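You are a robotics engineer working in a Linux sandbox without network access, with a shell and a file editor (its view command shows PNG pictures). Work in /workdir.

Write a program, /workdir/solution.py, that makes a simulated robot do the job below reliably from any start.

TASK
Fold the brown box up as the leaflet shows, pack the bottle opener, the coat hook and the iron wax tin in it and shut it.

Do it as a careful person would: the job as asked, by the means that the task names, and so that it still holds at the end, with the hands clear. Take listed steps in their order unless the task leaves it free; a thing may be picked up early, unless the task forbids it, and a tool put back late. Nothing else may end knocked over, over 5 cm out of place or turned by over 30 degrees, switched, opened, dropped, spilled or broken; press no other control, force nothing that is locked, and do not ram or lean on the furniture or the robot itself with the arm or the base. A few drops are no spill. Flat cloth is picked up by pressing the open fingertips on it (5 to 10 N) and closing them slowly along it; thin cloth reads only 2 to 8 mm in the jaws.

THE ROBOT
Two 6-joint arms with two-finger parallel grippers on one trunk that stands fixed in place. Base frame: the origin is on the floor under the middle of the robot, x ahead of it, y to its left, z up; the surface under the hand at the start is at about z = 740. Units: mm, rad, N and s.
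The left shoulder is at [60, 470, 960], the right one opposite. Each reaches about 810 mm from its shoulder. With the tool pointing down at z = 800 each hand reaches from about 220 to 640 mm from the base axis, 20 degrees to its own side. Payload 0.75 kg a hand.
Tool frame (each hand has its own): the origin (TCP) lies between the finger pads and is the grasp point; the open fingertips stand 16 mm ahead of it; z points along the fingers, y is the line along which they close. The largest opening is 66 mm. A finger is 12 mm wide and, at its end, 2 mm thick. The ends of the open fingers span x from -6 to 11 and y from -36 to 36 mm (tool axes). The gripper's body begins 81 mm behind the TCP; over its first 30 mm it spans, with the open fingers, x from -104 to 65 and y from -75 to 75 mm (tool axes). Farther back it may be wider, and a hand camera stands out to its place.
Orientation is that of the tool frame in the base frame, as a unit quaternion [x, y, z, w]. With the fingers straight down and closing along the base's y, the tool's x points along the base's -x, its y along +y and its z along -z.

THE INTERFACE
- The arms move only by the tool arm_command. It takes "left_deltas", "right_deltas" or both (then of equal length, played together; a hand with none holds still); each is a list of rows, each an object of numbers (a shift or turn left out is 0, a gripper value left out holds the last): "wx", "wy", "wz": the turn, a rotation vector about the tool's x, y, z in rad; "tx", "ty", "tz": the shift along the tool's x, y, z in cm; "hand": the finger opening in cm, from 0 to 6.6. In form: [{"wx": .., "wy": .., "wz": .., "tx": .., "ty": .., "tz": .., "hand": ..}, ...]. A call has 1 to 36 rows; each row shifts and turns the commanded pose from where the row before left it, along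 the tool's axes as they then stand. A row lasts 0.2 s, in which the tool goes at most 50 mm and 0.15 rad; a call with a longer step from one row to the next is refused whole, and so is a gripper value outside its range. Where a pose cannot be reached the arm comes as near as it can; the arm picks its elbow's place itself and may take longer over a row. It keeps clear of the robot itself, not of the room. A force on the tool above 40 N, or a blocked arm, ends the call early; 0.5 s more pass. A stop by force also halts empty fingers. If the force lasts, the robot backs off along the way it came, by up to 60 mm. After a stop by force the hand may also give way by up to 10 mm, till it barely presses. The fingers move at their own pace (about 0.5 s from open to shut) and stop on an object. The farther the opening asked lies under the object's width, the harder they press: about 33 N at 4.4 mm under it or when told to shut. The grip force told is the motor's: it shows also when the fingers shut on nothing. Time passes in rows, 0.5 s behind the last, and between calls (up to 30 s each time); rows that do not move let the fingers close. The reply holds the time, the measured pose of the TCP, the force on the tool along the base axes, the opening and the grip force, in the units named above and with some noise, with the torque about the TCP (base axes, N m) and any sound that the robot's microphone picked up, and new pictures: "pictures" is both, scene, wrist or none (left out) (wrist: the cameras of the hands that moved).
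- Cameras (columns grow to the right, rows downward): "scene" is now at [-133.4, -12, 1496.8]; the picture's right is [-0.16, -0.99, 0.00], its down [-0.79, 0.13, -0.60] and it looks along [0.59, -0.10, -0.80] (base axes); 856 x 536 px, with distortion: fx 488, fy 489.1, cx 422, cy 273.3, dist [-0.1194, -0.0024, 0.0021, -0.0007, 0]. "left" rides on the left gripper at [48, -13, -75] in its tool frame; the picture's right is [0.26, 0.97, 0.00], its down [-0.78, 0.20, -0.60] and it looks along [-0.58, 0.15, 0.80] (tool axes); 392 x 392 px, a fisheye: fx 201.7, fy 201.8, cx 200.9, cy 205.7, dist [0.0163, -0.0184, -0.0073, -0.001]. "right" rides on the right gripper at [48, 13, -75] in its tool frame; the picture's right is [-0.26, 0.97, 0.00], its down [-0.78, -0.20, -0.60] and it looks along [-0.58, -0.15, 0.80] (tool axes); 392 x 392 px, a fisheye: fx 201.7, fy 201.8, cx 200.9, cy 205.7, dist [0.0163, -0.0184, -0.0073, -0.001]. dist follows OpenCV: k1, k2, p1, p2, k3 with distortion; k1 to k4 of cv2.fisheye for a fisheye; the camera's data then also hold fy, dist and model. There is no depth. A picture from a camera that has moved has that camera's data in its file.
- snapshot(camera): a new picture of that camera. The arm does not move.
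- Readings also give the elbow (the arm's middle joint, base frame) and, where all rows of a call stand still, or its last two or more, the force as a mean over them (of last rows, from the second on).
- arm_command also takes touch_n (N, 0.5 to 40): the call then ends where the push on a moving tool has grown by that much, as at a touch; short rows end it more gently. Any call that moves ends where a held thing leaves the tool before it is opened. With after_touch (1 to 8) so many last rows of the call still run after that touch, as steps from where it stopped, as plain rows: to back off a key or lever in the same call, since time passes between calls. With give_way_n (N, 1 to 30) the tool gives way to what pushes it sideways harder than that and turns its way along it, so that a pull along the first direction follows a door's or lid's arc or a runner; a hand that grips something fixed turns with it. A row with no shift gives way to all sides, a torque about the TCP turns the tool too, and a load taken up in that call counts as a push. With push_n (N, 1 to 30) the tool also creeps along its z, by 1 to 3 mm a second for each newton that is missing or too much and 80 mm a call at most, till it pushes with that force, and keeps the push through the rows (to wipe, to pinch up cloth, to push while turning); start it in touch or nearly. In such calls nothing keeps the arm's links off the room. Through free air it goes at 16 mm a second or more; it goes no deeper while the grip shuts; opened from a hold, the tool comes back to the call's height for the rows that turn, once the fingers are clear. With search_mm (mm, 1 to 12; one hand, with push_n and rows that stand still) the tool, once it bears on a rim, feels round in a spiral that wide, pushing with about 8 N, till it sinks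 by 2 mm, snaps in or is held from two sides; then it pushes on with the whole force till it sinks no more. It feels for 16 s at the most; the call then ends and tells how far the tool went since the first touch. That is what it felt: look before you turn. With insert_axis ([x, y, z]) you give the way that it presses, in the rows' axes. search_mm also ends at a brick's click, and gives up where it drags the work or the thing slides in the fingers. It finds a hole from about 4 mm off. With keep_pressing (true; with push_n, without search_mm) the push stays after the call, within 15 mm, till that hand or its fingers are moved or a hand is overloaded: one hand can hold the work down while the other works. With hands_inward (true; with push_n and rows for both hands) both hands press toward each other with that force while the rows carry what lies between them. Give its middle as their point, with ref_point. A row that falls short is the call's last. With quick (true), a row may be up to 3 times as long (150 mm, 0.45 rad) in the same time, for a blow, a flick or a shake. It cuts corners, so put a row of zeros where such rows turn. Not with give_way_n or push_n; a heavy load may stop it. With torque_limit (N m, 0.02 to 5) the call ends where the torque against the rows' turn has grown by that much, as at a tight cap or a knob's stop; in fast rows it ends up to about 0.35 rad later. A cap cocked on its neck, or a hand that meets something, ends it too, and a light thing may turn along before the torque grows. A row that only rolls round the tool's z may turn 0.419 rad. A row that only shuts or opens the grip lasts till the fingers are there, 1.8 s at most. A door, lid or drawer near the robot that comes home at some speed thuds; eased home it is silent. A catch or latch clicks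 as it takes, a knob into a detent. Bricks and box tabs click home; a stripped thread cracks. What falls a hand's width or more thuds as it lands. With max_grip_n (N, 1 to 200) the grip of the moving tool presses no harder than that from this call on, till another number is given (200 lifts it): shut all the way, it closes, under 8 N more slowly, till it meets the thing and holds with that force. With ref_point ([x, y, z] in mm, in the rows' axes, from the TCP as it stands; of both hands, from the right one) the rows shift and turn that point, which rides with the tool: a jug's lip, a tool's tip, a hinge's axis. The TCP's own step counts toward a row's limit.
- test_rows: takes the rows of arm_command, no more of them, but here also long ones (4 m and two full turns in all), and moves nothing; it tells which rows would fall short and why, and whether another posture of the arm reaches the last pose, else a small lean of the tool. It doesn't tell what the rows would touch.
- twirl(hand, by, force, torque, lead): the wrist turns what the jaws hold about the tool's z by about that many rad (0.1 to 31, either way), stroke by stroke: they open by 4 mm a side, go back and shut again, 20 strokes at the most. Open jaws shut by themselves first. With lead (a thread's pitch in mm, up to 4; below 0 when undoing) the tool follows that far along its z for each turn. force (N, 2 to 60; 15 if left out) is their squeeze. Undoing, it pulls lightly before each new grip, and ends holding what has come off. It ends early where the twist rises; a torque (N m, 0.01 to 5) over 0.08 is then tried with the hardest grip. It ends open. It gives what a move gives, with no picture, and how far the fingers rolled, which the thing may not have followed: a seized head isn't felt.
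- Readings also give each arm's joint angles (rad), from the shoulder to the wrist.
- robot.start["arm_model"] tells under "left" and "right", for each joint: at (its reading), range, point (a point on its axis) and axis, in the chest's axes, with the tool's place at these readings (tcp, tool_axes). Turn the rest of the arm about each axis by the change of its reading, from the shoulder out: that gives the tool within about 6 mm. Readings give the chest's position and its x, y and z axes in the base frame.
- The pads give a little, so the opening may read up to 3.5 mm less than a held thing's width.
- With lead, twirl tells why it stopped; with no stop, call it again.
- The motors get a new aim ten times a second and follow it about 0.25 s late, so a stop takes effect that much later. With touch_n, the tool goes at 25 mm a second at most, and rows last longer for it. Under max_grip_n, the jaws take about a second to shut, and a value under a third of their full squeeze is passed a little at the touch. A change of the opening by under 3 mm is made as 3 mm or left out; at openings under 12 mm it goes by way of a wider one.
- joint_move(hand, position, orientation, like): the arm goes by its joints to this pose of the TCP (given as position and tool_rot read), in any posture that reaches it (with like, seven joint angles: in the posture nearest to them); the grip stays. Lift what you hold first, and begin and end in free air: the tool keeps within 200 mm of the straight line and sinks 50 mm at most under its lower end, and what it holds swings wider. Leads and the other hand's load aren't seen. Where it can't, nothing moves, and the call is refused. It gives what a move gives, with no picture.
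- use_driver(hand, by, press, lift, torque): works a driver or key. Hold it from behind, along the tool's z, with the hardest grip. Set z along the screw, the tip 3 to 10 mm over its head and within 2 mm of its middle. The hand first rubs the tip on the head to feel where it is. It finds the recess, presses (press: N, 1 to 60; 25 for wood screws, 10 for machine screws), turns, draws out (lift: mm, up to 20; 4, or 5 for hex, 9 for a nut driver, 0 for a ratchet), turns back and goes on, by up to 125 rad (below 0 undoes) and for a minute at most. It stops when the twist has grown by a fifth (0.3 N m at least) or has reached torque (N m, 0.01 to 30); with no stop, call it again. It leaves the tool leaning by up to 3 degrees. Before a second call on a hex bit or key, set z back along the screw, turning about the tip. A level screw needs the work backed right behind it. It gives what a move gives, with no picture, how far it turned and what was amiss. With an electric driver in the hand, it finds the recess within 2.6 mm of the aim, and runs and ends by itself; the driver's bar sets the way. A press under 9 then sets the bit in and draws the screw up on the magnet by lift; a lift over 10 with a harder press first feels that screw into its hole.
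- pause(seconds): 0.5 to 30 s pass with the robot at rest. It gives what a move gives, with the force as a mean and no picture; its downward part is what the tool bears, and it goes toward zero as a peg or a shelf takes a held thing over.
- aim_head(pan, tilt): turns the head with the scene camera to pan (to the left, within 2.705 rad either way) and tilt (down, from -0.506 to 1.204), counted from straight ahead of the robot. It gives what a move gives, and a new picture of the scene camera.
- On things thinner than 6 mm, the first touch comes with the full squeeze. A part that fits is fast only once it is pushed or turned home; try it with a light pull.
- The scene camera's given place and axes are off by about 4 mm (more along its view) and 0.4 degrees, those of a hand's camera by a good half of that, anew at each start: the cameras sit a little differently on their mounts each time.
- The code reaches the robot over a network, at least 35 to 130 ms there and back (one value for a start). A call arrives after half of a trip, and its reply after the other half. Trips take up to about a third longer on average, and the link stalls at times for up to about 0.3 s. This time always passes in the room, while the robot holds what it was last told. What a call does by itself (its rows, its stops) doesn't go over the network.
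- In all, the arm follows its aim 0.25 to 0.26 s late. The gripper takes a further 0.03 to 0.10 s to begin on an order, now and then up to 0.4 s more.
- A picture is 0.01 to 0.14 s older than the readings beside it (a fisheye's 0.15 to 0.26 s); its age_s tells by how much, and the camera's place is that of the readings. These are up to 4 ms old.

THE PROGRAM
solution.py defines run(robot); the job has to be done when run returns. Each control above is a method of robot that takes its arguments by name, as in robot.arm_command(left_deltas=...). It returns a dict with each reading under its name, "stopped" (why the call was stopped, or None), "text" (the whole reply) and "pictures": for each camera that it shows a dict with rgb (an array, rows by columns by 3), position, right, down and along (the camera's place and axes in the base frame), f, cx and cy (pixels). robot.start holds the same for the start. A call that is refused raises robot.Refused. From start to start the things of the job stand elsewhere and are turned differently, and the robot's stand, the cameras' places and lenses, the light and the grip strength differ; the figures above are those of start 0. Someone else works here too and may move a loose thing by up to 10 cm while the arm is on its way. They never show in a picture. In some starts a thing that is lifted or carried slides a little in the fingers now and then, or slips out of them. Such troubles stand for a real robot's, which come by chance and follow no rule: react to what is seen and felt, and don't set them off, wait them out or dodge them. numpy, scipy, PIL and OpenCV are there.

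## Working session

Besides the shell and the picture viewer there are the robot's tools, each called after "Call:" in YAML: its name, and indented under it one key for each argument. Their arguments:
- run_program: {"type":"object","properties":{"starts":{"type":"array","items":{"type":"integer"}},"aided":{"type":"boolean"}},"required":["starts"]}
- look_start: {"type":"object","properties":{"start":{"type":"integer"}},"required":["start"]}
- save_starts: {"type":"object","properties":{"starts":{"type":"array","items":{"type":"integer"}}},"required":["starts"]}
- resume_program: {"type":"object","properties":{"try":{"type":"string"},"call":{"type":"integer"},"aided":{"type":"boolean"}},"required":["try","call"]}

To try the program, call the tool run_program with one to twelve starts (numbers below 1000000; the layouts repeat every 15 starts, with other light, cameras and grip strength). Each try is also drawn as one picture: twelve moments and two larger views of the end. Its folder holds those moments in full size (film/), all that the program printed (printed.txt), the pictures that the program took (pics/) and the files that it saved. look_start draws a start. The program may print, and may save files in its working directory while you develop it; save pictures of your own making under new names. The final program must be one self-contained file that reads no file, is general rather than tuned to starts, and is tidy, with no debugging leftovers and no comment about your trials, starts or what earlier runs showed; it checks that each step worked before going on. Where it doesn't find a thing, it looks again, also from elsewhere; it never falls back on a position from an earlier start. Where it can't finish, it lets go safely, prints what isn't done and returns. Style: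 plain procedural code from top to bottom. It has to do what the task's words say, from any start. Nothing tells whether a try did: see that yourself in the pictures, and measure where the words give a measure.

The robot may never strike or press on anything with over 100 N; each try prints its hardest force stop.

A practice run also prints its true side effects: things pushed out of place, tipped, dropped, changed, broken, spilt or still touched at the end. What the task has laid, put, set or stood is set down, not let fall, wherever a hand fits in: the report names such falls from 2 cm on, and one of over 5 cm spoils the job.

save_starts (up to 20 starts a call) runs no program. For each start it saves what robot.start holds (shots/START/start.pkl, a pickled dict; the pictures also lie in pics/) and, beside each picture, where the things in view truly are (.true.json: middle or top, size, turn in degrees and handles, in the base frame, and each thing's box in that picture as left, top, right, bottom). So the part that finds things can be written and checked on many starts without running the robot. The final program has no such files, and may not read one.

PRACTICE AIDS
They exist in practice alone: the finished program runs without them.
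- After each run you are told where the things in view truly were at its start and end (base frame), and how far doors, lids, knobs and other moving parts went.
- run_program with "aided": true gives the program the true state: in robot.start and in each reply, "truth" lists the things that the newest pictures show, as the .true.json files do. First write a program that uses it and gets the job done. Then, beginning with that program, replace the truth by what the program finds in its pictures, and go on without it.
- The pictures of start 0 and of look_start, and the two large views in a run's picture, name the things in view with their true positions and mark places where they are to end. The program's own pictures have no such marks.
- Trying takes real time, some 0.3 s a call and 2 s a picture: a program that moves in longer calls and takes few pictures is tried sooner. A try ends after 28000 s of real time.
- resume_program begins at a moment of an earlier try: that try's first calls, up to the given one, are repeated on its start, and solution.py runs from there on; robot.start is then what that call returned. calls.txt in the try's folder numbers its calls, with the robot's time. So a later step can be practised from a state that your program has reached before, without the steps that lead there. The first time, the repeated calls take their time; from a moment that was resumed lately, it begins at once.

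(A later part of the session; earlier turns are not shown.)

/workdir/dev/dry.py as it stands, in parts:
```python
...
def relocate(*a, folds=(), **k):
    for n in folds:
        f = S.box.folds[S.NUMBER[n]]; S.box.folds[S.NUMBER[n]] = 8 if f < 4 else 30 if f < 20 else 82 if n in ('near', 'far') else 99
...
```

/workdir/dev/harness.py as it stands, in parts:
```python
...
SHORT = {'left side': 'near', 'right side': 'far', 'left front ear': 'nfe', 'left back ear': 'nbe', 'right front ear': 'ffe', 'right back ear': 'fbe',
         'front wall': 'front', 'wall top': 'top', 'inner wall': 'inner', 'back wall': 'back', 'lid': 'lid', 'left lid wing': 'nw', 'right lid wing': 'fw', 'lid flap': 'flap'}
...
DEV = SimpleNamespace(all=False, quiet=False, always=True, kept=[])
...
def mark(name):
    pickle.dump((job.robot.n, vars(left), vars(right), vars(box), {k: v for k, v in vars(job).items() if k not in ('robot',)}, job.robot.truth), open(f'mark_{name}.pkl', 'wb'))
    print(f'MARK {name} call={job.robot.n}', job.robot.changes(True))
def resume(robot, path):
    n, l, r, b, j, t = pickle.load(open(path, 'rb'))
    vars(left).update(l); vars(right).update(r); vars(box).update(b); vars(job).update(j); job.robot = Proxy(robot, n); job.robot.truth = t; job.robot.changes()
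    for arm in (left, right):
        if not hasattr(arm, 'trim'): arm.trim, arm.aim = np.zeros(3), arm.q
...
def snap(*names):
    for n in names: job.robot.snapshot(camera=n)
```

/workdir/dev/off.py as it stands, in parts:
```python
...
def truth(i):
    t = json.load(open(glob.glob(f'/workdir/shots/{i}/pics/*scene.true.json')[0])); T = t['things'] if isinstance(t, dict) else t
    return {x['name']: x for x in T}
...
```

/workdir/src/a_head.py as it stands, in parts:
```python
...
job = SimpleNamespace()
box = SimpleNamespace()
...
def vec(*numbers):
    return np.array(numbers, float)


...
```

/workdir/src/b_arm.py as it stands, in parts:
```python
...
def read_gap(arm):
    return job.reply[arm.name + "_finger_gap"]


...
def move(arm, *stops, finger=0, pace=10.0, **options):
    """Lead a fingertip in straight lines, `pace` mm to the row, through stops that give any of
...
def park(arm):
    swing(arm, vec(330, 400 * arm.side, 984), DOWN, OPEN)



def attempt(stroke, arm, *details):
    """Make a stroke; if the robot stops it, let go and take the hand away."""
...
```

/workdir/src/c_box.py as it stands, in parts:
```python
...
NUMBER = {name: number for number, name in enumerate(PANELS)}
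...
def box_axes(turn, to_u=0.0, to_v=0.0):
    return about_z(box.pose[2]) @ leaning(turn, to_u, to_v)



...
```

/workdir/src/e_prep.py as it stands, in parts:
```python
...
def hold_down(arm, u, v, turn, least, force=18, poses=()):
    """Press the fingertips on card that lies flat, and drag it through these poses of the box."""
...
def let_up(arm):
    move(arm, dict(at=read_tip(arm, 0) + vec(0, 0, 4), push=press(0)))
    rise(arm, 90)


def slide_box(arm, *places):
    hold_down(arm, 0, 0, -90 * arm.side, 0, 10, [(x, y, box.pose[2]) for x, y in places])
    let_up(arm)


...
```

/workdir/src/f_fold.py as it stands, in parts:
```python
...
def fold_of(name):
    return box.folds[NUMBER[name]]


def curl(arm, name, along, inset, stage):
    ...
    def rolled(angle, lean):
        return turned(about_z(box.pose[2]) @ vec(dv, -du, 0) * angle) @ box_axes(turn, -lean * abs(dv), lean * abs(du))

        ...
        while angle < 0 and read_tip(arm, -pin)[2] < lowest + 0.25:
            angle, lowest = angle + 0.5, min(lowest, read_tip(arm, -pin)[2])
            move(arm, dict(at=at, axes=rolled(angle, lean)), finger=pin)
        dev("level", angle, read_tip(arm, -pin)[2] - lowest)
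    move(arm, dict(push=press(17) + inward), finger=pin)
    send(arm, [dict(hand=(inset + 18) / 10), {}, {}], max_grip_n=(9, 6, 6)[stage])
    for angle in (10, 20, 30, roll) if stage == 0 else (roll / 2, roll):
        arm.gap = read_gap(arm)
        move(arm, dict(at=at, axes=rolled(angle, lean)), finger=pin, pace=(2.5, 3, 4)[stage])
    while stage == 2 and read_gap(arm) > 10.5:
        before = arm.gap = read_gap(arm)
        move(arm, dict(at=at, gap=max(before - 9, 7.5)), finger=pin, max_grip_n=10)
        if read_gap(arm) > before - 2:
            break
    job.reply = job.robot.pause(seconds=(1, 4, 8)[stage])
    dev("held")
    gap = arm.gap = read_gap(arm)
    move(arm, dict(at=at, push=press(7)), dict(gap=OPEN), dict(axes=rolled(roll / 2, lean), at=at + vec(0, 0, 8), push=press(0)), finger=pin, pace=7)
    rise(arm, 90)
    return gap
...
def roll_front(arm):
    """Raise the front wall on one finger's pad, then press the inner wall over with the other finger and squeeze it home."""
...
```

```bash
cd /workdir && cat src/d_see.py; cat dev/mk.sh dev/dry.py
```

```text
# ---------------------------------------------------------------- seeing

SCENE_SPREAD = vec(5, 5, 8, 0.5, 0.5, 0.5)


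def make_view(picture, arm=None):
    """A picture with its camera, and maps of where it shows card and where the blue table."""
    smooth = cv2.GaussianBlur(picture["rgb"].astype(np.float32), (0, 0), 0.6)
    tone = (smooth[..., 0] - smooth[..., 2]) / (smooth[..., 0] + smooth[..., 2] + 20)
    bright = smooth.mean(2)
    return SimpleNamespace(
        arm=arm, q=read_joints(arm) if arm else None, rgb=smooth, tone=tone, bright=bright, card=(tone > 0.06) & (bright > 50),
        table=tone < -0.06 + 0.085 * np.clip((bright - 70) / 70, 0, 1),
        place=np.array(picture["position"], float), axes=np.array([picture[k] for k in ("right", "down", "along")], float).T,
        focal=vec(picture["f"], picture["fy"]), middle=vec(picture["cx"], picture["cy"]), lens=picture["dist"])


def look(*arms):
    """Views from the head and from these hands, once they are at rest."""
    job.reply = job.robot.pause(seconds=0.5)
    return [make_view(job.robot.snapshot(camera=name)["pictures"][name], arm)
            for name, arm in [("scene", None)] + [(arm.name, arm) for arm in arms]]


def camera(view):
    """Where the view's camera truly was."""
    place, axes, error = view.place, view.axes, job.scene_error
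    if view.arm:
        (told_place, told_axes), (tool_place, tool_axes) = told_pose(view.arm, view.q), true_pose(view.arm, view.q)
        turn = tool_axes @ told_axes.T
        place, axes, error = tool_place + turn @ (place - told_place), turn @ axes, view.arm.error[11:]
    return place + axes @ error[:3], axes @ turned(error[3:])


def project(view, points):
    place, axes = camera(view)
    local, k = (points - place) @ axes, view.lens
    if view.arm:
        radius = np.linalg.norm(local[..., :2], axis=-1, keepdims=True) + 1e-9
        angle = np.minimum(np.arctan2(radius, local[..., 2:]), 1.3)
        flat = local[..., :2] / radius * angle * np.polyval([k[3], k[2], k[1], k[0], 1], angle ** 2)
    else:
        x, y = local[..., 0] / local[..., 2], local[..., 1] / local[..., 2]
        r2 = np.minimum(x * x + y * y, 2.0)
        gain = np.polyval([k[4], k[1], k[0], 1], r2)
        flat = np.stack([x * gain + 2 * k[2] * x * y + k[3] * (r2 + 2 * x * x),
                         y * gain + 2 * k[3] * x * y + k[2] * (r2 + 2 * y * y)], -1)
    return flat * view.focal + view.middle


def sample(image, pixels, order=0):
    return map_coordinates(image.astype(np.float32, copy=False), [pixels[..., 1], pixels[..., 0]], order=order)


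def silhouette(view, pixels):
    """The part of the picture that the box should cover, from its outlines' pixels."""
    mask = np.zeros(view.tone.shape, np.uint8)
    for number in range(len(PANELS)):
        outer, inner = np.round(16 * pixels[:, RIM_PANEL == number]).astype(np.int32)
        for face in (outer, inner, (outer + inner) // 2):
            cv2.fillPoly(mask, [face.copy()], 1, shift=4)
    return mask


def match_rims(view, reach):
    """Where the box's silhouette meets the table, within `reach` pixels of where it should:
    the outline's points (face and number), the pixels found and the ways out of the box."""
    points, ways = rim_points()
    pixels = project(view, points)
    along = project(view, points[0] + ways) - pixels[0]
    out = along[:, ::-1] * vec(1, -1) / (np.linalg.norm(along, axis=1, keepdims=True) + 1e-9)
    mask, middle = silhouette(view, pixels), pixels.mean(0)
    clear = 2.5 + np.abs(((pixels[1] - middle) * out).sum(1, keepdims=True))
    ahead, behind = sample(mask, middle + clear * out), sample(mask, middle - clear * out)
    number = np.nonzero((ahead != behind) & ~RIM_CORNER & (np.linalg.norm(along, axis=1) > 0.15))[0]
    out = (out * (behind - ahead)[:, None])[number]
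    face = (((pixels[1] - pixels[0])[number] * out).sum(1) > 0).astype(int)
    steps = np.arange(-reach - 3, reach + 3.1, 0.5)
    line = pixels[face, number][:, None] + steps[:, None] * out[:, None]
    tone = sample(view.tone, line, 1)
    fall, steps = tone[:, 4:-6] - tone[:, 6:-4], steps[5:-5]
    edge = (tone[:, :-10] > 0.05) & (tone[:, :-10] - tone[:, 10:] > 0.09) & (sample(view.table, line[:, 10:]) > 0)
    best = np.argmax(edge * fall * (1 - 0.5 * np.abs(steps) / (reach + 1)), 1)
    rows = np.nonzero((best > 0) & (best < len(steps) - 1))[0]
    before, peak, after = (fall[rows, best[rows] + k] for k in (-1, 0, 1))
    shift = steps[best[rows]] + 0.5 * np.clip(0.5 * (before - after) / np.minimum(before - 2 * peak + after, -1e-6), -1, 1)
    return (face[rows], number[rows]), pixels[face, number][rows] + shift[:, None] * out[rows], out[rows]


def fit(views, unknowns, reaches, touches=()):
    """Adjust the unknowns, each (array, index, spread), till the box's silhouette fits the views and the
    touches, each (arm, joints, finger, gap), lie on the card. Gives the number of outline points that fit."""
    spread = vec(*(unknown[2] for unknown in unknowns))
    change = np.zeros(len(unknowns))

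    def misses():
        points = rim_points()[0]
        return np.concatenate([[tip_height(*touch) - CARD for touch in touches]] +
                              [((project(view, points[which]) - found) * out).sum(1)
                               for view, (which, found, out) in zip(views, matches)])

    for reach in reaches:
        matches = [match_rims(view, reach) for view in views]
        miss, slopes = misses(), []
        for array, index, _ in unknowns:
            array[index] += 0.01
            slopes.append((misses() - miss) / 0.01)
            array[index] -= 0.01
        slopes, step, scale = np.array(slopes), np.zeros(len(unknowns)), 0.2 + 0.15 * reach
        for _ in range(4):
            weight = 1 / (scale ** 2 + (miss + step @ slopes) ** 2) / 6
            weight[:len(touches)] = 8
            weighted = slopes * weight
            step = -np.linalg.solve(weighted @ slopes.T + np.diag(spread ** -2), weighted @ miss + change / spread ** 2)
        change += step
        for (array, index, _), by in zip(unknowns, step):
            array[index] += by
    return int((np.abs(misses()) < 0.8).sum())


def unknown(array, spreads):
    return [(array, index, spread) for index, spread in enumerate(spreads)]


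def from_above(view, image, step, height=TABLE):
    """The picture laid on a level plane, with rows along x and columns along y, and each cell's place."""
    x, y = np.meshgrid(np.arange(60, 820, step), np.arange(-560, 700, step), indexing="ij")
    places = np.stack([x, y, np.full(x.shape, height)], -1)
    return sample(image, project(view, places), 1), places


def find_blank(view):
    """Lay the flat blank's shape on the scene picture, and give the share of it that shows card."""
    step, size = 4.0, 81
    likeness, places = from_above(view, view.card.astype(np.float32) - view.table, step, TABLE + CARD)
    likeness = cv2.copyMakeBorder(likeness, size, size, size, size, cv2.BORDER_CONSTANT)
    best = -np.inf
    for turn in range(-90, 91, 3):
        shape = np.zeros((2 * size + 1, 2 * size + 1), np.uint8)
        for *_, outline in PANELS.values():
            corners = np.array(outline) @ about_z(turn)[:2, :2].T / step + size
            cv2.fillPoly(shape, [np.round(corners[:, ::-1]).astype(np.int32, order="C")], 1)
        margin = cv2.dilate(shape, np.ones((9, 9), np.uint8)) - shape
        score = cv2.matchTemplate(likeness, shape.astype(np.float32) - margin, cv2.TM_CCORR) / (shape.sum() + margin.sum())
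        cell = np.unravel_index(score.argmax(), score.shape)
        if score[cell] > best:
            best, box.pose = score[cell], vec(*places[cell][:2], turn)
    fit([view], unknown(box.pose, (10, 10, 5)), (8, 5, 4))
    return best

cd /workdir && cat src/[a-y]_*.py dev/harness.py ${1:-dev/x.py} > solution.py && python3 -m py_compile solution.py
"""Dry run of solution.py: kinematics and clearances only.  python3 dev/dry.py [-v]"""
import sys, runpy, pickle, numpy as np
from scipy.spatial import cKDTree
from scipy.spatial.transform import Rotation
import types
S = types.ModuleType('S'); exec(compile(open('/workdir/solution.py').read(), 'solution.py', 'exec'), S.__dict__)
def brick(x, y, z, step=8):
    g = [np.linspace(a, b, max(2, int((b - a) / step) + 1)) for a, b in (x, y, z)]
    P = np.stack(np.meshgrid(*g, indexing='ij'), -1).reshape(-1, 3)
    return P[np.any((P == P.min(0)) | (P == P.max(0)), 1)]
def hand_points(arm, gap):
    parts = {}
    for f in (-1, 1):
        pts = []
        for z in np.linspace(16, -76, 24):
            d = 16 - z; w = min(5.5 + d * 0.33, 28); c = 2.5 * max(0, 1 - d / 68)
            for x in np.linspace(c - w, c + w, 2 + int(w / 3)):
                for y in np.linspace(0.114 * d, min(2 + 0.424 * d, 34), 2 + int(d / 20)):
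                    pts.append((x, f * (gap / 2 + y), z))
        parts['finger%+d' % f] = np.array(pts)
    parts['rail'] = brick((-22, 22), (-75, 75), (-103, -76))
    parts['d405'] = np.vstack([brick((-115, -55), (-23, 23), (-140, -95)), brick((-60, -20), (-20, 20), (-125, -100))])
    parts['eye'] = brick((48, 70), (-13 * arm.side - 11, -13 * arm.side + 11), (-92, -70))
    parts['wrist'] = brick((-28, 28), (-28, 28), (-215, -103), 14)
    return parts
def world(arm, q, gap):
    p, R = S.true_pose(arm, q)
    out = {k: p + v @ R.T for k, v in hand_points(arm, gap).items()}
    _, _, J, _ = S.chain(q); J = J + S.shoulder(arm)
    ring = brick((-25, 25), (-25, 25), (-25, 25), 25)
    out['forearm'] = np.vstack([J[2] + t * (J[3] - J[2]) + ring for t in np.linspace(0, 1, 8)])
    return out
def panel_clear(P, skip=()):
    import cv2
    axes, org = S.panel_frames(S.box.folds); best = {}
    for i, (name, (*_, outline)) in enumerate(S.PANELS.items()):
        L = (P - org[i]) @ axes[i]; o = np.array(outline)
        d = np.linalg.norm(np.maximum(0, np.maximum(np.r_[o.min(0), 0] - L, L - np.r_[o.max(0), 3])), axis=1)
        best[name] = d.min()
    return best
class Refused(Exception): pass
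class Fake:
    Refused = Refused; start = {}
    def __init__(s): s.pose = {}; s.gap = {}; s.q = {}; s.n = 0
    def reply(s):
        r = dict(time=0, stopped=None, text='', pictures={})
        for arm in (S.left, S.right):
            p, R = S.told_pose(arm, arm.q)
            r.update({arm.name + '_position': p, arm.name + '_tool_rot': Rotation.from_matrix(R).as_quat(), arm.name + '_finger_gap': arm.gap,
                      arm.name + '_contact_force': np.zeros(3), arm.name + '_ft_torque': np.zeros(3), arm.name + '_gripper_force': 10.0})
        return r
    def __getattr__(s, name): return lambda **k: s.reply()
FAKE = Fake(); LOG = []
old_rows_to, old_send = S.rows_to, S.send
def rows_to(arm, q, *a):
    LOG.append((arm, q)); return old_rows_to(arm, q, *a)
def send(arm, rows, **o):
    worst = {}
    def note(k, d):
        worst[k] = min(worst.get(k, 1e9), d)
    for a, q in LOG[::-2]:
        other = S.right if a is S.left else S.left
        W, O = world(a, q, a.gap), world(other, other.q, other.gap)
        tree = cKDTree(np.vstack(list(O.values()))); names = np.concatenate([[k] * len(v) for k, v in O.items()])
        for k, P in W.items():
            d, i = tree.query(P); j = d.argmin()
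            if d[j] < 30: note(f'{k}~other.{names[i[j]]}', d[j])
            d = np.linalg.norm(np.maximum(0, P[:, [0, 2]] - [168, 833]), axis=1).min()
            if d < 25 and k != 'forearm': note(f'{k}~stand', d)
            if not k.startswith('finger'):
                if P[:, 2].min() - 740 < 20: note(f'{k}~table', P[:, 2].min() - 740)
                for n, d in panel_clear(P).items():
                    if d < 10: note(f'{k}~{n}', d)
    LOG.clear(); S.job.reply = FAKE.reply(); FAKE.n += 1
    if worst:
        import traceback
        fr = [f for f in traceback.extract_stack() if f.filename == 'solution.py' and f.name not in ('move', 'swing', 'rise')][-1]
        msg = f'{arm.name} {fr.name}:{fr.lineno} ' + ' '.join(f'{k}={v:.0f}' for k, v in sorted(worst.items(), key=lambda x: x[1])[:4])
        if msg != getattr(send, 'last', ''): print(msg)
        send.last = msg
    return True
S.rows_to, S.send = rows_to, send
def relocate(*a, folds=(), **k):
    for n in folds:
        f = S.box.folds[S.NUMBER[n]]; S.box.folds[S.NUMBER[n]] = 8 if f < 4 else 30 if f < 20 else 82 if n in ('near', 'far') else 99
S.relocate = relocate
S.look = lambda *a, **k: []
S.dev = S.keep = S.mark = S.snap = lambda *a, **k: None
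S.DEV.dry = True
if __name__ == '__main__':
    try: S.run(FAKE); print('dry ok', FAKE.n, 'calls')
    except S.Trouble as e:
        import traceback
        print('TROUBLE', e, [f'{f.name}:{f.lineno}' for f in traceback.extract_tb(e.__traceback__)][1:-1])
```

View /workdir/start0/pics/000_scene.png

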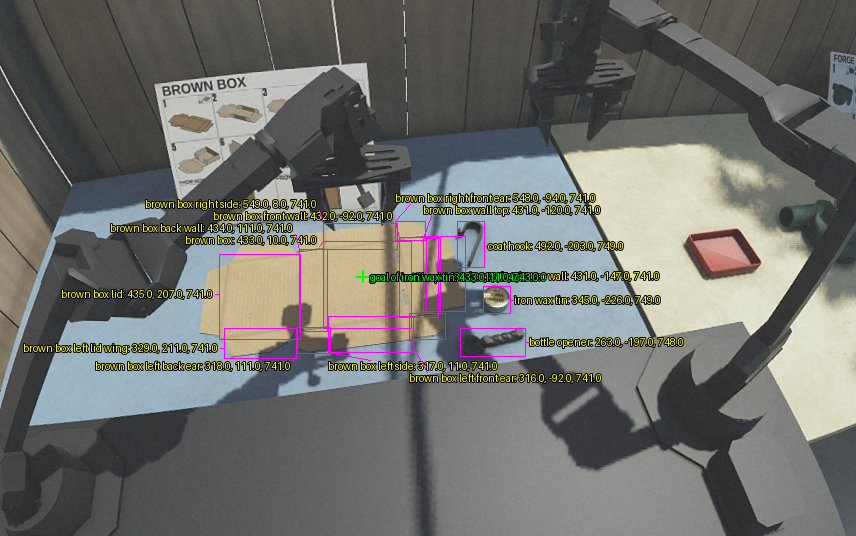

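```bash
cd /workdir && sed -n '/^def snap/,$p' runs/036_start0/solution.py; tail -30 runs/036_start0/printed.txt; cat dev/mont.py; ls runs | tail -5; nproc
```

```text
def snap(*names):
    for n in names: job.robot.snapshot(camera=n)
def true_fold(*names):
    if hasattr(DEV, 'dry'): return
    long = {v: k for k, v in SHORT.items()}
    for n in names:
        box.folds[NUMBER[n]] = job.robot.truth['brown box ' + long[n]]['now']
def run(robot):
    resume(robot, '/workdir/runs/034_start0/mark_slid.pkl')
    for k in range(5):
        total = fold_of('top') + fold_of('inner')
        if total > 78: break
        attempt(curl, left, 'inner', 5, 6.8 + min(60 - 52 * np.cos(np.radians(max(total - 8, 0))), 22), int(total > 5) + int(total > 24))
        snap('scene'); true_fold('top', 'inner')
        if hasattr(DEV, 'dry'): box.folds[NUMBER['top']] = box.folds[NUMBER['inner']] = (6, 17, 45)[k]
        relocate(left)
    mark('inner')
    if total < 60: return
    hold_down(left, 0, 105, 90, 12); mark('held')
    DEV.all = True
    roll_front(right)
    let_up(left); snap('scene', 'left', 'right'); mark('front')
#392 seen 323 [384.3 128.9   0.3] 
 395l [5 -151 3] e[0 -1 0] F22 g66.1/1 box=382,130,0/0/0
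 397l [5 -150 2] e[0 -2 1] F22 g64.7/0 box=381,129,0/0/0
#398 level -4.0 0.7733602450255148 
 401l [5 -147 10] e[-2 1 0] F9 g59.1/6 box=381,132,0/-1/0 inner=6.6 top=7.0
 402l [5 -145 14] e[-2 11 -4] F15 g35.3/0 box=381,131,0/-1/0 inner=-0.3 top=0.4
 406l [5 -148 25] e[-0 0 0] F2 g66.1/0 box=382,131,1/-1/0
#411 seen 339 [384.1 129.7  -0.3] 
 414l [5 -151 3] e[1 -2 1] F22 g66.1/0 box=382,130,1/-1/0
 415l [5 -151 2] e[1 -2 1] F21 g66.1/0 box=382,130,0/-1/0
 416l [5 -150 2] e[1 -2 1] F22 g65.0/0 box=381,129,0/-1/0
#417 level -4.0 0.26119901062133977 
 418l [5 -151 2] e[1 -2 1] F9 g65.5/0 box=381,130,0/-1/0
 419l [5 -151 2] e[1 0 1] F11 g59.6/7 box=381,129,0/-1/0
 420l [5 -147 9] e[-2 1 0] F10 g58.8/9 box=380,132,0/-1/0 inner=6.8 top=6.9
 421l [5 -145 14] e[-2 11 -4] F11 g34.2/0 box=381,132,1/-2/0 inner=-0.3 top=0.5
 422l [5 -132 13] e[-3 2 0] F10 g33.3/0 box=381,133,1/-2/0
 423l [5 -130 16] e[-2 1 0] F28 g32.8/0 box=382,133,1/-2/0
#424 held box=382,133,0/-2/0
 425l [5 -148 25] e[-1 -1 -1] F2 g66.1/0 box=382,132,1/-2/0
#430 seen 338 [384.3 130.4  -1.2] 
#435 level -3.0 0.6436708108597031 
 436l [5 -151 2] e[1 -0 1] F9 g65.5/0 box=381,132,1/-2/0
 437l [5 -151 2] e[1 3 0] F12 g59.6/6 box=381,132,0/-1/0
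 438l [5 -147 9] e[-0 1 -0] F10 g58.8/9 box=381,134,0/-2/0 inner=7.1 top=7.3
 439l [5 -145 14] e[-1 11 -4] F12 g35.0/0 box=382,133,0/-2/0 inner=0.0 top=0.6
 440l [5 -133 13] e[-2 2 -0] F10 g32.2/0 box=382,134,0/-2/0
 443l [5 -148 24] e[1 -2 0] F2 g65.8/0 box=383,133,1/-2/0
#448 seen 335 [384.9 131.4  -1.8] 
MARK inner call=448 box=383,133,1/-2/0 nbe=87.7 nfe=83.1 near=77.4 fbe=88.5 ffe=85.8 far=74.7 top=0.8
import sys,glob,os
from PIL import Image, ImageDraw
# usage: mont.py out cols scale files...   (hand pictures are turned upright)
out,cols,sc=sys.argv[1],int(sys.argv[2]),float(sys.argv[3])
ims=[]
for f in sys.argv[4:]:
    crop=None
    if ':' in f:
        f,c=f.split(':'); crop=tuple(map(int,c.split(',')))
    im=Image.open(f).convert('RGB')
    if crop: im=im.crop(crop)
    if f.endswith(('left.png','right.png')): im=im.rotate(180)
    im=im.resize((int(im.width*sc),int(im.height*sc)),Image.LANCZOS)
    ImageDraw.Draw(im).text((3,3),os.path.basename(f)[:-4],fill=(255,255,0))
    ims.append(im)
w=max(i.width for i in ims);h=max(i.height for i in ims)
W=Image.new('RGB',(w*cols,h*((len(ims)+cols-1)//cols)))
for j,im in enumerate(ims): W.paste(im,((j%cols)*w,(j//cols)*h))
W.save(out)
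033_start0
034_start0
035_start0
036_start0
037_start0
2
```

```bash
cd /workdir && python3 - <<'E'
import re
s=open('src/f_fold.py').read()
s=s.replace("box_axes(turn, -lean * abs(dv), lean * abs(du))","box_axes(turn, -abs(lean * dv), lean * abs(du))")
s=s.replace("""        move(arm, dict(at=at, axes=rolled(angle, lean)), finger=pin, pace=(2.5, 3, 4)[stage])
""","""        move(arm, dict(at=at, axes=rolled(angle, lean)), finger=pin, pace=(2.5, 3, 4)[stage])
        if stage == 0 and read_gap(arm) < inset + 26:
            break
""")
open('src/f_fold.py','w').write(s)
E
cat >> dev/harness.py <<'E'
def T(n):
    long = {v: k for k, v in SHORT.items()}
    return job.robot.truth['brown box ' + long[n]]['now']
def true_box():
    if hasattr(DEV, 'dry'): return
    t = job.robot.truth['brown box']; box.pose = vec(t['centre'][0] + 2.2, t['centre'][1] - 1.7, t['yaw'] + 0.4)
def true_fold(*names):
    if hasattr(DEV, 'dry'): return
    for n in names: box.folds[NUMBER[{'nw': 'near wing', 'fw': 'far wing'}.get(n, n)]] = T(n)
E
cat > dev/x.py <<'E'
def run(robot):
    resume(robot, '/workdir/runs/034_start0/mark_slid.pkl')
    slide_box(left, (368, 98)); park(left); relocate()
    mark('at98')
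    for k in range(5):
        total = fold_of('top') + fold_of('inner')
        if total > 78: break
        attempt(curl, right, 'inner', 5, 6.8 + min(60 - 52 * np.cos(np.radians(max(total - 8, 0))), 22), int(total > 5) + int(total > 24))
        snap('scene'); true_fold('top', 'inner')
        if hasattr(DEV, 'dry'): box.folds[NUMBER['top']] = box.folds[NUMBER['inner']] = (6, 17, 45)[k]
        relocate(right)
    mark('inner')
    if total < 60: return
    hold_down(left, 0, 105, 90, 12); mark('held')
    DEV.all = True
    roll_front(right)
    let_up(left); snap('scene', 'left', 'right'); mark('front')
E
sh dev/mk.sh && python3 dev/dry.py
```

```text
right curl:689 rail~near front ear=9
right curl:689 rail~near front ear=5
right curl:689 rail~near front ear=3
right curl:700 rail~near front ear=3
right curl:689 rail~near front ear=5
right curl:689 rail~near front ear=1 eye~near=9 eye~near front ear=9
right curl:700 rail~near front ear=2 eye~near=9 eye~near front ear=9
right curl:689 rail~near front ear=7 eye~near front ear=7 eye~near=9
right curl:694 eye~near front ear=3 eye~near=5 rail~near front ear=6
right curl:694 eye~near front ear=0 eye~near=2 rail~near front ear=7
TROUBLE the right hand cannot reach [376. -14. 746.] ['run:843', 'attempt:300', 'curl:694']
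```

```bash
cd /workdir && cat > dev/x.py <<'E'
def run(robot):
    resume(robot, '/workdir/runs/034_start0/mark_slid.pkl')
    slide_box(left, (368, 165)); relocate()
    mark('at165')
    for k in range(5):
        total = fold_of('top') + fold_of('inner')
        if total > 78: break
        attempt(curl, left, 'inner', 5, 6.8 + min(60 - 52 * np.cos(np.radians(max(total - 8, 0))), 22), int(total > 5) + int(total > 24))
        snap('scene'); true_fold('top', 'inner')
        if hasattr(DEV, 'dry'): box.folds[NUMBER['top']] = box.folds[NUMBER['inner']] = (6, 17, 45)[k]
        relocate(left)
    mark('inner')
    if total < 60: return
    slide_box(left, (368, 95)); relocate()
    hold_down(left, 0, 105, 90, 12); mark('held')
    DEV.all = True
    roll_front(right)
    let_up(left); snap('scene', 'left', 'right'); mark('front')
E
sh dev/mk.sh && python3 dev/dry.py
```

```text
dry ok 79 calls
```

Call:
run_program:
  starts: []

```text
refused: 1 to 12 whole numbers below 1000000
```

Call:
resume_program:
  try: "034_start0"
  call: 352
  aided: true

```text
start 0: the program crashed; ended at 798 s after 102 calls; force stops 0; side effects: gift box front is still touched; gift box roll is still touched; gift box inner is still touched; gift box back is still touched; picture: runs/038_start0/film.png
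truly, at the start (base frame, mm): brown box middle [433.0, 10.0, 741.0], turned -1.0 degrees; bottle opener middle [263.0, -197.0, 748.0], turned 95.0 degrees; brown box inside top [433.0, 11.0, 743.0], turned -1.0 degrees; coat hook middle [492.0, -203.0, 749.0], turned 150.0 degrees; iron wax tin middle [345.0, -226.0, 749.0], turned 75.0 degrees; brown box left side middle [317.0, 11.0, 741.0], turned to 0.0 degrees (shut 90.0, open 0.0); brown box left front ear middle [316.0, -92.0, 741.0], turned to -0.0 degrees (shut 90.0, open 0.0); brown box left back ear middle [318.0, 111.0, 741.0], turned to 0.0 degrees (shut 90.0, open 0.0); brown box front wall middle [432.0, -92.0, 741.0], turned to -0.0 degrees (shut 90.0, open 0.0); brown box back wall middle [434.0, 111.0, 741.0], turned to -0.0 degrees (shut 90.0, open 0.0); brown box wall top middle [431.0, -120.0, 741.0], turned to -0.0 degrees (shut 90.0, open 0.0); brown box inner wall middle [431.0, -147.0, 741.0], turned to -0.0 degrees (shut 90.0, open 0.0); brown box right side middle [549.0, 8.0, 741.0], turned to 0.0 degrees (shut 90.0, open 0.0); brown box left lid wing middle [329.0, 211.0, 741.0], turned to 0.0 degrees (shut 90.0, open 0.0); brown box right front ear middle [548.0, -94.0, 741.0], turned to -0.0 degrees (shut 90.0, open 0.0); brown box lid middle [435.0, 207.0, 741.0], turned to 0.0 degrees (shut 90.0, open 0.0)
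truly, at the end (base frame, mm): brown box middle [384.0, 113.0, 744.0], turned -7.0 degrees; bottle opener middle [263.0, -197.0, 748.0], turned 95.0 degrees; brown box inside top [384.0, 115.0, 745.0], turned -7.0 degrees; coat hook middle [492.0, -203.0, 749.0], turned 150.0 degrees; iron wax tin middle [345.0, -226.0, 749.0], turned 75.0 degrees; brown box front wall middle [374.0, 33.0, 770.0], turned to 78.3 degrees (shut 90.0, open 0.0); brown box back wall middle [397.0, 214.0, 741.0], turned to 1.6 degrees (shut 90.0, open 0.0); brown box wall top middle [373.0, 28.0, 798.0], turned to 3.1 degrees (shut 90.0, open 0.0); brown box inner wall middle [374.0, 34.0, 824.0], turned to 22.4 degrees (shut 90.0, open 0.0); brown box left front ear middle [307.0, 48.0, 776.0], turned to 86.4 degrees (shut 90.0, open 0.0); brown box left back ear middle [324.0, 197.0, 771.0], turned to 87.1 degrees (shut 90.0, open 0.0); brown box right front ear middle [444.0, 31.0, 777.0], turned to 86.3 degrees (shut 90.0, open 0.0); brown box right back ear middle [464.0, 179.0, 772.0], turned to 87.7 degrees (shut 90.0, open 0.0); brown box lid middle [409.0, 309.0, 742.0], turned to 0.2 degrees (shut 90.0, open 0.0); brown box left side middle [288.0, 126.0, 768.0], turned to 77.4 degrees (shut 90.0, open 0.0); brown box left lid wing middle [304.0, 325.0, 742.0], turned to 0.3 degrees (shut 90.0, open 0.0)
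truly, parts that move: brown box left side turns from 90 (shut) to 0 (open) degrees: 0 at the start, 0 to 77.5 on the way, 77.4 at the end; brown box left front ear turns from 90 (shut) to 0 (open) degrees: -0 at the start, -0 to 86.4 on the way, 86.4 at the end; brown box left back ear turns from 90 (shut) to 0 (open) degrees: 0 at the start, 0 to 87.9 on the way, 87.1 at the end; brown box front wall turns from 90 (shut) to 0 (open) degrees: -0 at the start, -0.9 to 78.3 on the way, 78.3 at the end; brown box back wall turns from 90 (shut) to 0 (open) degrees: -0 at the start, -0.1 to 11 on the way, 1.6 at the end; brown box wall top turns from 90 (shut) to 0 (open) degrees: -0 at the start, -0 to 21.7 on the way, 3.1 at the end; brown box inner wall turns from 90 (shut) to 0 (open) degrees: -0 at the start, -0 to 133.2 on the way, 22.4 at the end; brown box right side turns from 90 (shut) to 0 (open) degrees: 0 at the start, 0 to 74.7 on the way, 74.7 at the end
er=70.7 nbe=87.2 nfe=83.7 near=77.5 fbe=87.9 ffe=85.3 far=74.7 top=8.1
 429l [-2 -134 3] e[9 13 0] F14 g3.9/0 box=382,114,0/-9/0 front=0.0 inner=69.8
 430l [-9 -144 3] e[13 16 0] F12 g3.9/0 box=377,106,0/-9/0
 431l [6 5 7] e[0 2 -0] F-3 g3.9/0 box=376,105,0/-9/0
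#434 seen 248 [378.7 104.1  -8.7] 
MARK held call=437 box=376,105,0/-9/0 inner=69.7 nbe=87.1 nfe=83.5 near=77.5 fbe=87.8 ffe=85.0 far=74.7 top=7.8
 438r [0 -117 100] e[1 -1 -1] F2 g66.1/0 
 439r [0 -117 28] e[2 1 -0] F2 g66.1/0 
 440r [-0 -103 20] e[4 -3 -0] F3 g66.1/0 
 441r [-0 -102 26] e[1 -2 -4] F-5 g66.1/0 box=376,105,1/-9/0
 442r [-0 -98 39] e[1 -5 -7] F-4 g66.1/0 box=376,105,4/-9/3 back=2.9
 443r [0 -90 51] e[2 -11 -12] F-3 g66.1/0 box=376,106,7/-9/5 back=4.8 front=2.3
 444r [-0 -68 53] e[13 -21 -15] F4 g66.1/0 box=384,113,0/-7/0 back=-0.0 front=20.7
 445r [0 -59 57] e[19 -22 -11] F10 g66.1/0 box=387,117,0/-6/0 front=29.3
 446r [-0 -49 58] e[19 -13 -4] F1 g66.1/0 box=391,120,5/-5/3 back=3.3 front=39.2
#447 held box=391,121,14/-5/10 back=9.8 front=27.3
 448r [0 -58 51] e[2 -2 -2] F-4 g46.5/1 box=391,122,15/-5/11 back=11.0 front=23.9
 449r [-0 -57 43] e[4 -4 -4] F2 g42.0/1 box=391,121,15/-5/11 front=27.9
 450r [-0 -59 34] e[5 -6 -3] F2 g36.7/2 box=391,121,13/-5/9 back=9.4 front=37.8
 451r [-0 -63 24] e[6 -6 -2] F2 g28.3/2 box=391,120,8/-5/6 back=5.5 front=55.3 inner=68.9
 452r [0 -67 18] e[6 -2 1] F-2 g18.2/5 box=391,120,5/-5/4 back=3.7 front=62.0 inner=50.1 top=5.9
 453r [0 -71 15] e[3 3 5] F-0 g13.7/10 box=390,119,5/-5/3 front=65.7 inner=40.6
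 454r [0 -75 15] e[-5 5 5] F1 g4.8/5 box=384,113,3/-7/2 back=1.6 front=78.2 inner=22.4 nfe=86.4 ffe=86.3 top=3.1 stopped in row 2 (right hand): the held thing left the tool; the commanded pose is now the measured one
Traceback (most recent call last):
  File "solution.py", line 852, in run
    roll_front(right)
    ~~~~~~~~~~^^^^^^^
  File "solution.py", line 765, in roll_front
    move(arm, dict(gap=4), finger=-1, max_grip_n=40)
    ~~~~^^^^^^^^^^^^^^^^^^^^^^^^^^^^^^^^^^^^^^^^^^^^
  File "solution.py", line 257, in move
    send(arm, rows, **options)
    ~~~~^^^^^^^^^^^^^^^^^^^^^^
  File "solution.py", line 220, in send
    raise Stopped(f"the {arm.name} arm was stopped on its way")
<run_path>.Stopped: the right arm was stopped on its way
```

```bash
cd /workdir && head -50 runs/038_start0/printed.txt; ls runs/038_start0/pics | tail; ls runs/038_start0/film
```

```text
 355l [-0 -0 3] e[1 0 -0] F16 g5.0/0 box=384,127,0/1/0
 356l [-17 40 3] e[-1 -3 -0] F2 g5.0/0 box=369,158,0/0/0
 357l [-17 43 3] e[-2 -3 -0] F4 g5.0/0 box=368,160,0/-1/0
 358l [-2 -1 7] e[-1 1 -1] F-2 g5.0/0 box=368,160,1/-1/0
#361 seen 257 [370.2 158.3  -0.1] 
MARK at165 call=361 box=368,160,1/-1/0 nbe=87.8 nfe=84.2 near=77.5 fbe=88.5 ffe=85.8 far=74.7
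 364l [5 -151 2] e[1 -1 0] F19 g66.1/2 box=368,160,0/-1/0
 365l [5 -151 1] e[1 -2 1] F20 g64.7/0 box=368,159,1/0/0
 366l [5 -151 1] e[1 -2 0] F9 g65.5/0 box=368,159,0/-1/0
#366 level -3.0 0.40693264780497884 
 367l [5 -151 1] e[1 -1 0] F5 g65.0/0 box=368,159,1/-1/0
 368l [5 -151 1] e[2 1 0] F10 g58.8/8 box=368,159,0/-1/0
 369l [5 -147 8] e[-0 2 -0] F10 g58.0/5 box=369,164,0/-2/0 inner=7.0 top=7.7
 370l [5 -145 13] e[-1 4 -0] F11 g57.4/7 box=371,166,0/-3/0 inner=12.5 top=13.2
 371l [5 -142 17] e[-1 3 -0] F9 g53.8/5 box=372,167,1/-3/0 inner=14.1 top=21.7
 372l [5 -137 22] e[-1 3 -1] F24 g49.0/10 box=372,171,1/-3/0 inner=27.6 top=19.1
#373 held inner=28.7 top=18.0
 374l [5 -148 23] e[-0 -0 -0] F2 g66.1/0 box=371,171,1/-3/0 inner=9.4 top=4.9
#379 seen 331 [372.7 169.3  -2.6] 
 384l [5 -150 2] e[2 -1 0] F20 g61.9/4 box=371,170,0/-3/0
 385l [5 -146 15] e[-0 5 -2] F12 g52.9/5 box=375,177,0/-5/0 inner=22.7 top=15.7
 386l [5 -136 22] e[-0 1 -1] F23 g47.3/6 box=376,180,1/-6/0 inner=43.0 top=17.8
#387 held inner=46.1 top=15.0
 388l [5 -148 24] e[-0 -0 -0] F0 g66.1/0 box=375,183,1/-6/0 inner=22.1 top=6.5
#393 seen 336 [377.1 181.3  -5.7] 
 396l [5 -147 2] e[1 0 -0] F21 g65.5/0 box=375,183,0/-6/0
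 398l [5 -147 2] e[1 -1 -0] F20 g61.3/4 box=375,180,1/-6/0
 399l [5 -143 14] e[-0 4 -2] F8 g49.0/4 box=378,186,1/-8/0 inner=40.1 top=13.7
 400l [5 -132 20] e[-1 0 -2] F21 g40.3/6 box=380,193,1/-9/0 inner=60.0
 401l [5 -126 14] e[-1 -6 4] F25 g39.5/7 box=380,194,1/-9/0 inner=66.5 top=8.3
#402 held inner=67.2
 403l [5 -145 23] e[-0 -1 -0] F2 g66.1/0 box=382,200,1/-8/0 front=-0.9 inner=37.6 top=4.8
#408 seen 333 [384.4 198.1  -8.1] 
 411l [5 -141 2] e[1 0 -0] F22 g65.8/0 front=-0.1
 413l [5 -141 2] e[1 0 -0] F23 g64.7/6 box=382,199,0/-8/0
 414l [5 -139 15] e[-0 9 -4] F12 g43.7/0 inner=62.4 top=16.4
 415l [5 -124 18] e[-1 -1 -1] F24 g42.0/0 box=382,199,1/-8/0 inner=79.6 top=18.3
 416l [5 -121 14] e[-0 -1 0] F22 g32.2/0 inner=93.8 top=17.1
 417l [5 -117 11] e[-0 0 -0] F24 g21.0/0 inner=107.8
 418l [5 -113 7] e[-0 -2 2] F4 g11.5/2 inner=133.2 top=12.8 stopped in row 2 (left hand): the held thing left the tool; the commanded pose is now the measured one
#418 STOPPED 
 419l [5 -115 9] e[0 -1 3] F1 g23.8/0 box=383,202,0/-8/0 inner=109.7 top=10.4
 420l [5 -49 84] e[5 -1 8] F-2 g23.8/0 box=389,227,0/-8/0 front=1.1 inner=70.7 top=8.1
#425 seen 362 [388.8 227.2  -8. ] 
MARK inner call=425 box=389,227,0/-8/0 front=1.1 inner=70.7 nbe=87.2 nfe=83.7 near=77.5 fbe=87.9 ffe=85.3 far=74.7 top=8.1
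 429l [-2 -134 3] e[9 13 0] F14 g3.9/0 box=382,114,0/-9/0 front=0.0 inner=69.8
 430l [-9 -144 3] e[13 16 0] F12 g3.9/0 box=377,106,0/-9/0
 431l [6 5 7] e[0 2 -0] F-3 g3.9/0 box=376,105,0/-9/0
#434 seen 248 [378.7 104.1  -8.7] 
MARK held call=437 box=376,105,0/-9/0 inner=69.7 nbe=87.1 nfe=83.5 near=77.5 fbe=87.8 ffe=85.0 far=74.7 top=7.8
462_left.json
462_left.png
476_scene.json
476_scene.png
478_scene.json
478_scene.png
479_left.json
479_left.png
488_scene.json
488_scene.png
00_609s.png
01_620s.png
02_648s.png
03_650s.png
04_676s.png
05_678s.png
06_712s.png
07_714s.png
08_742s.png
09_743s.png
10_760s.png
11_798s.png
```

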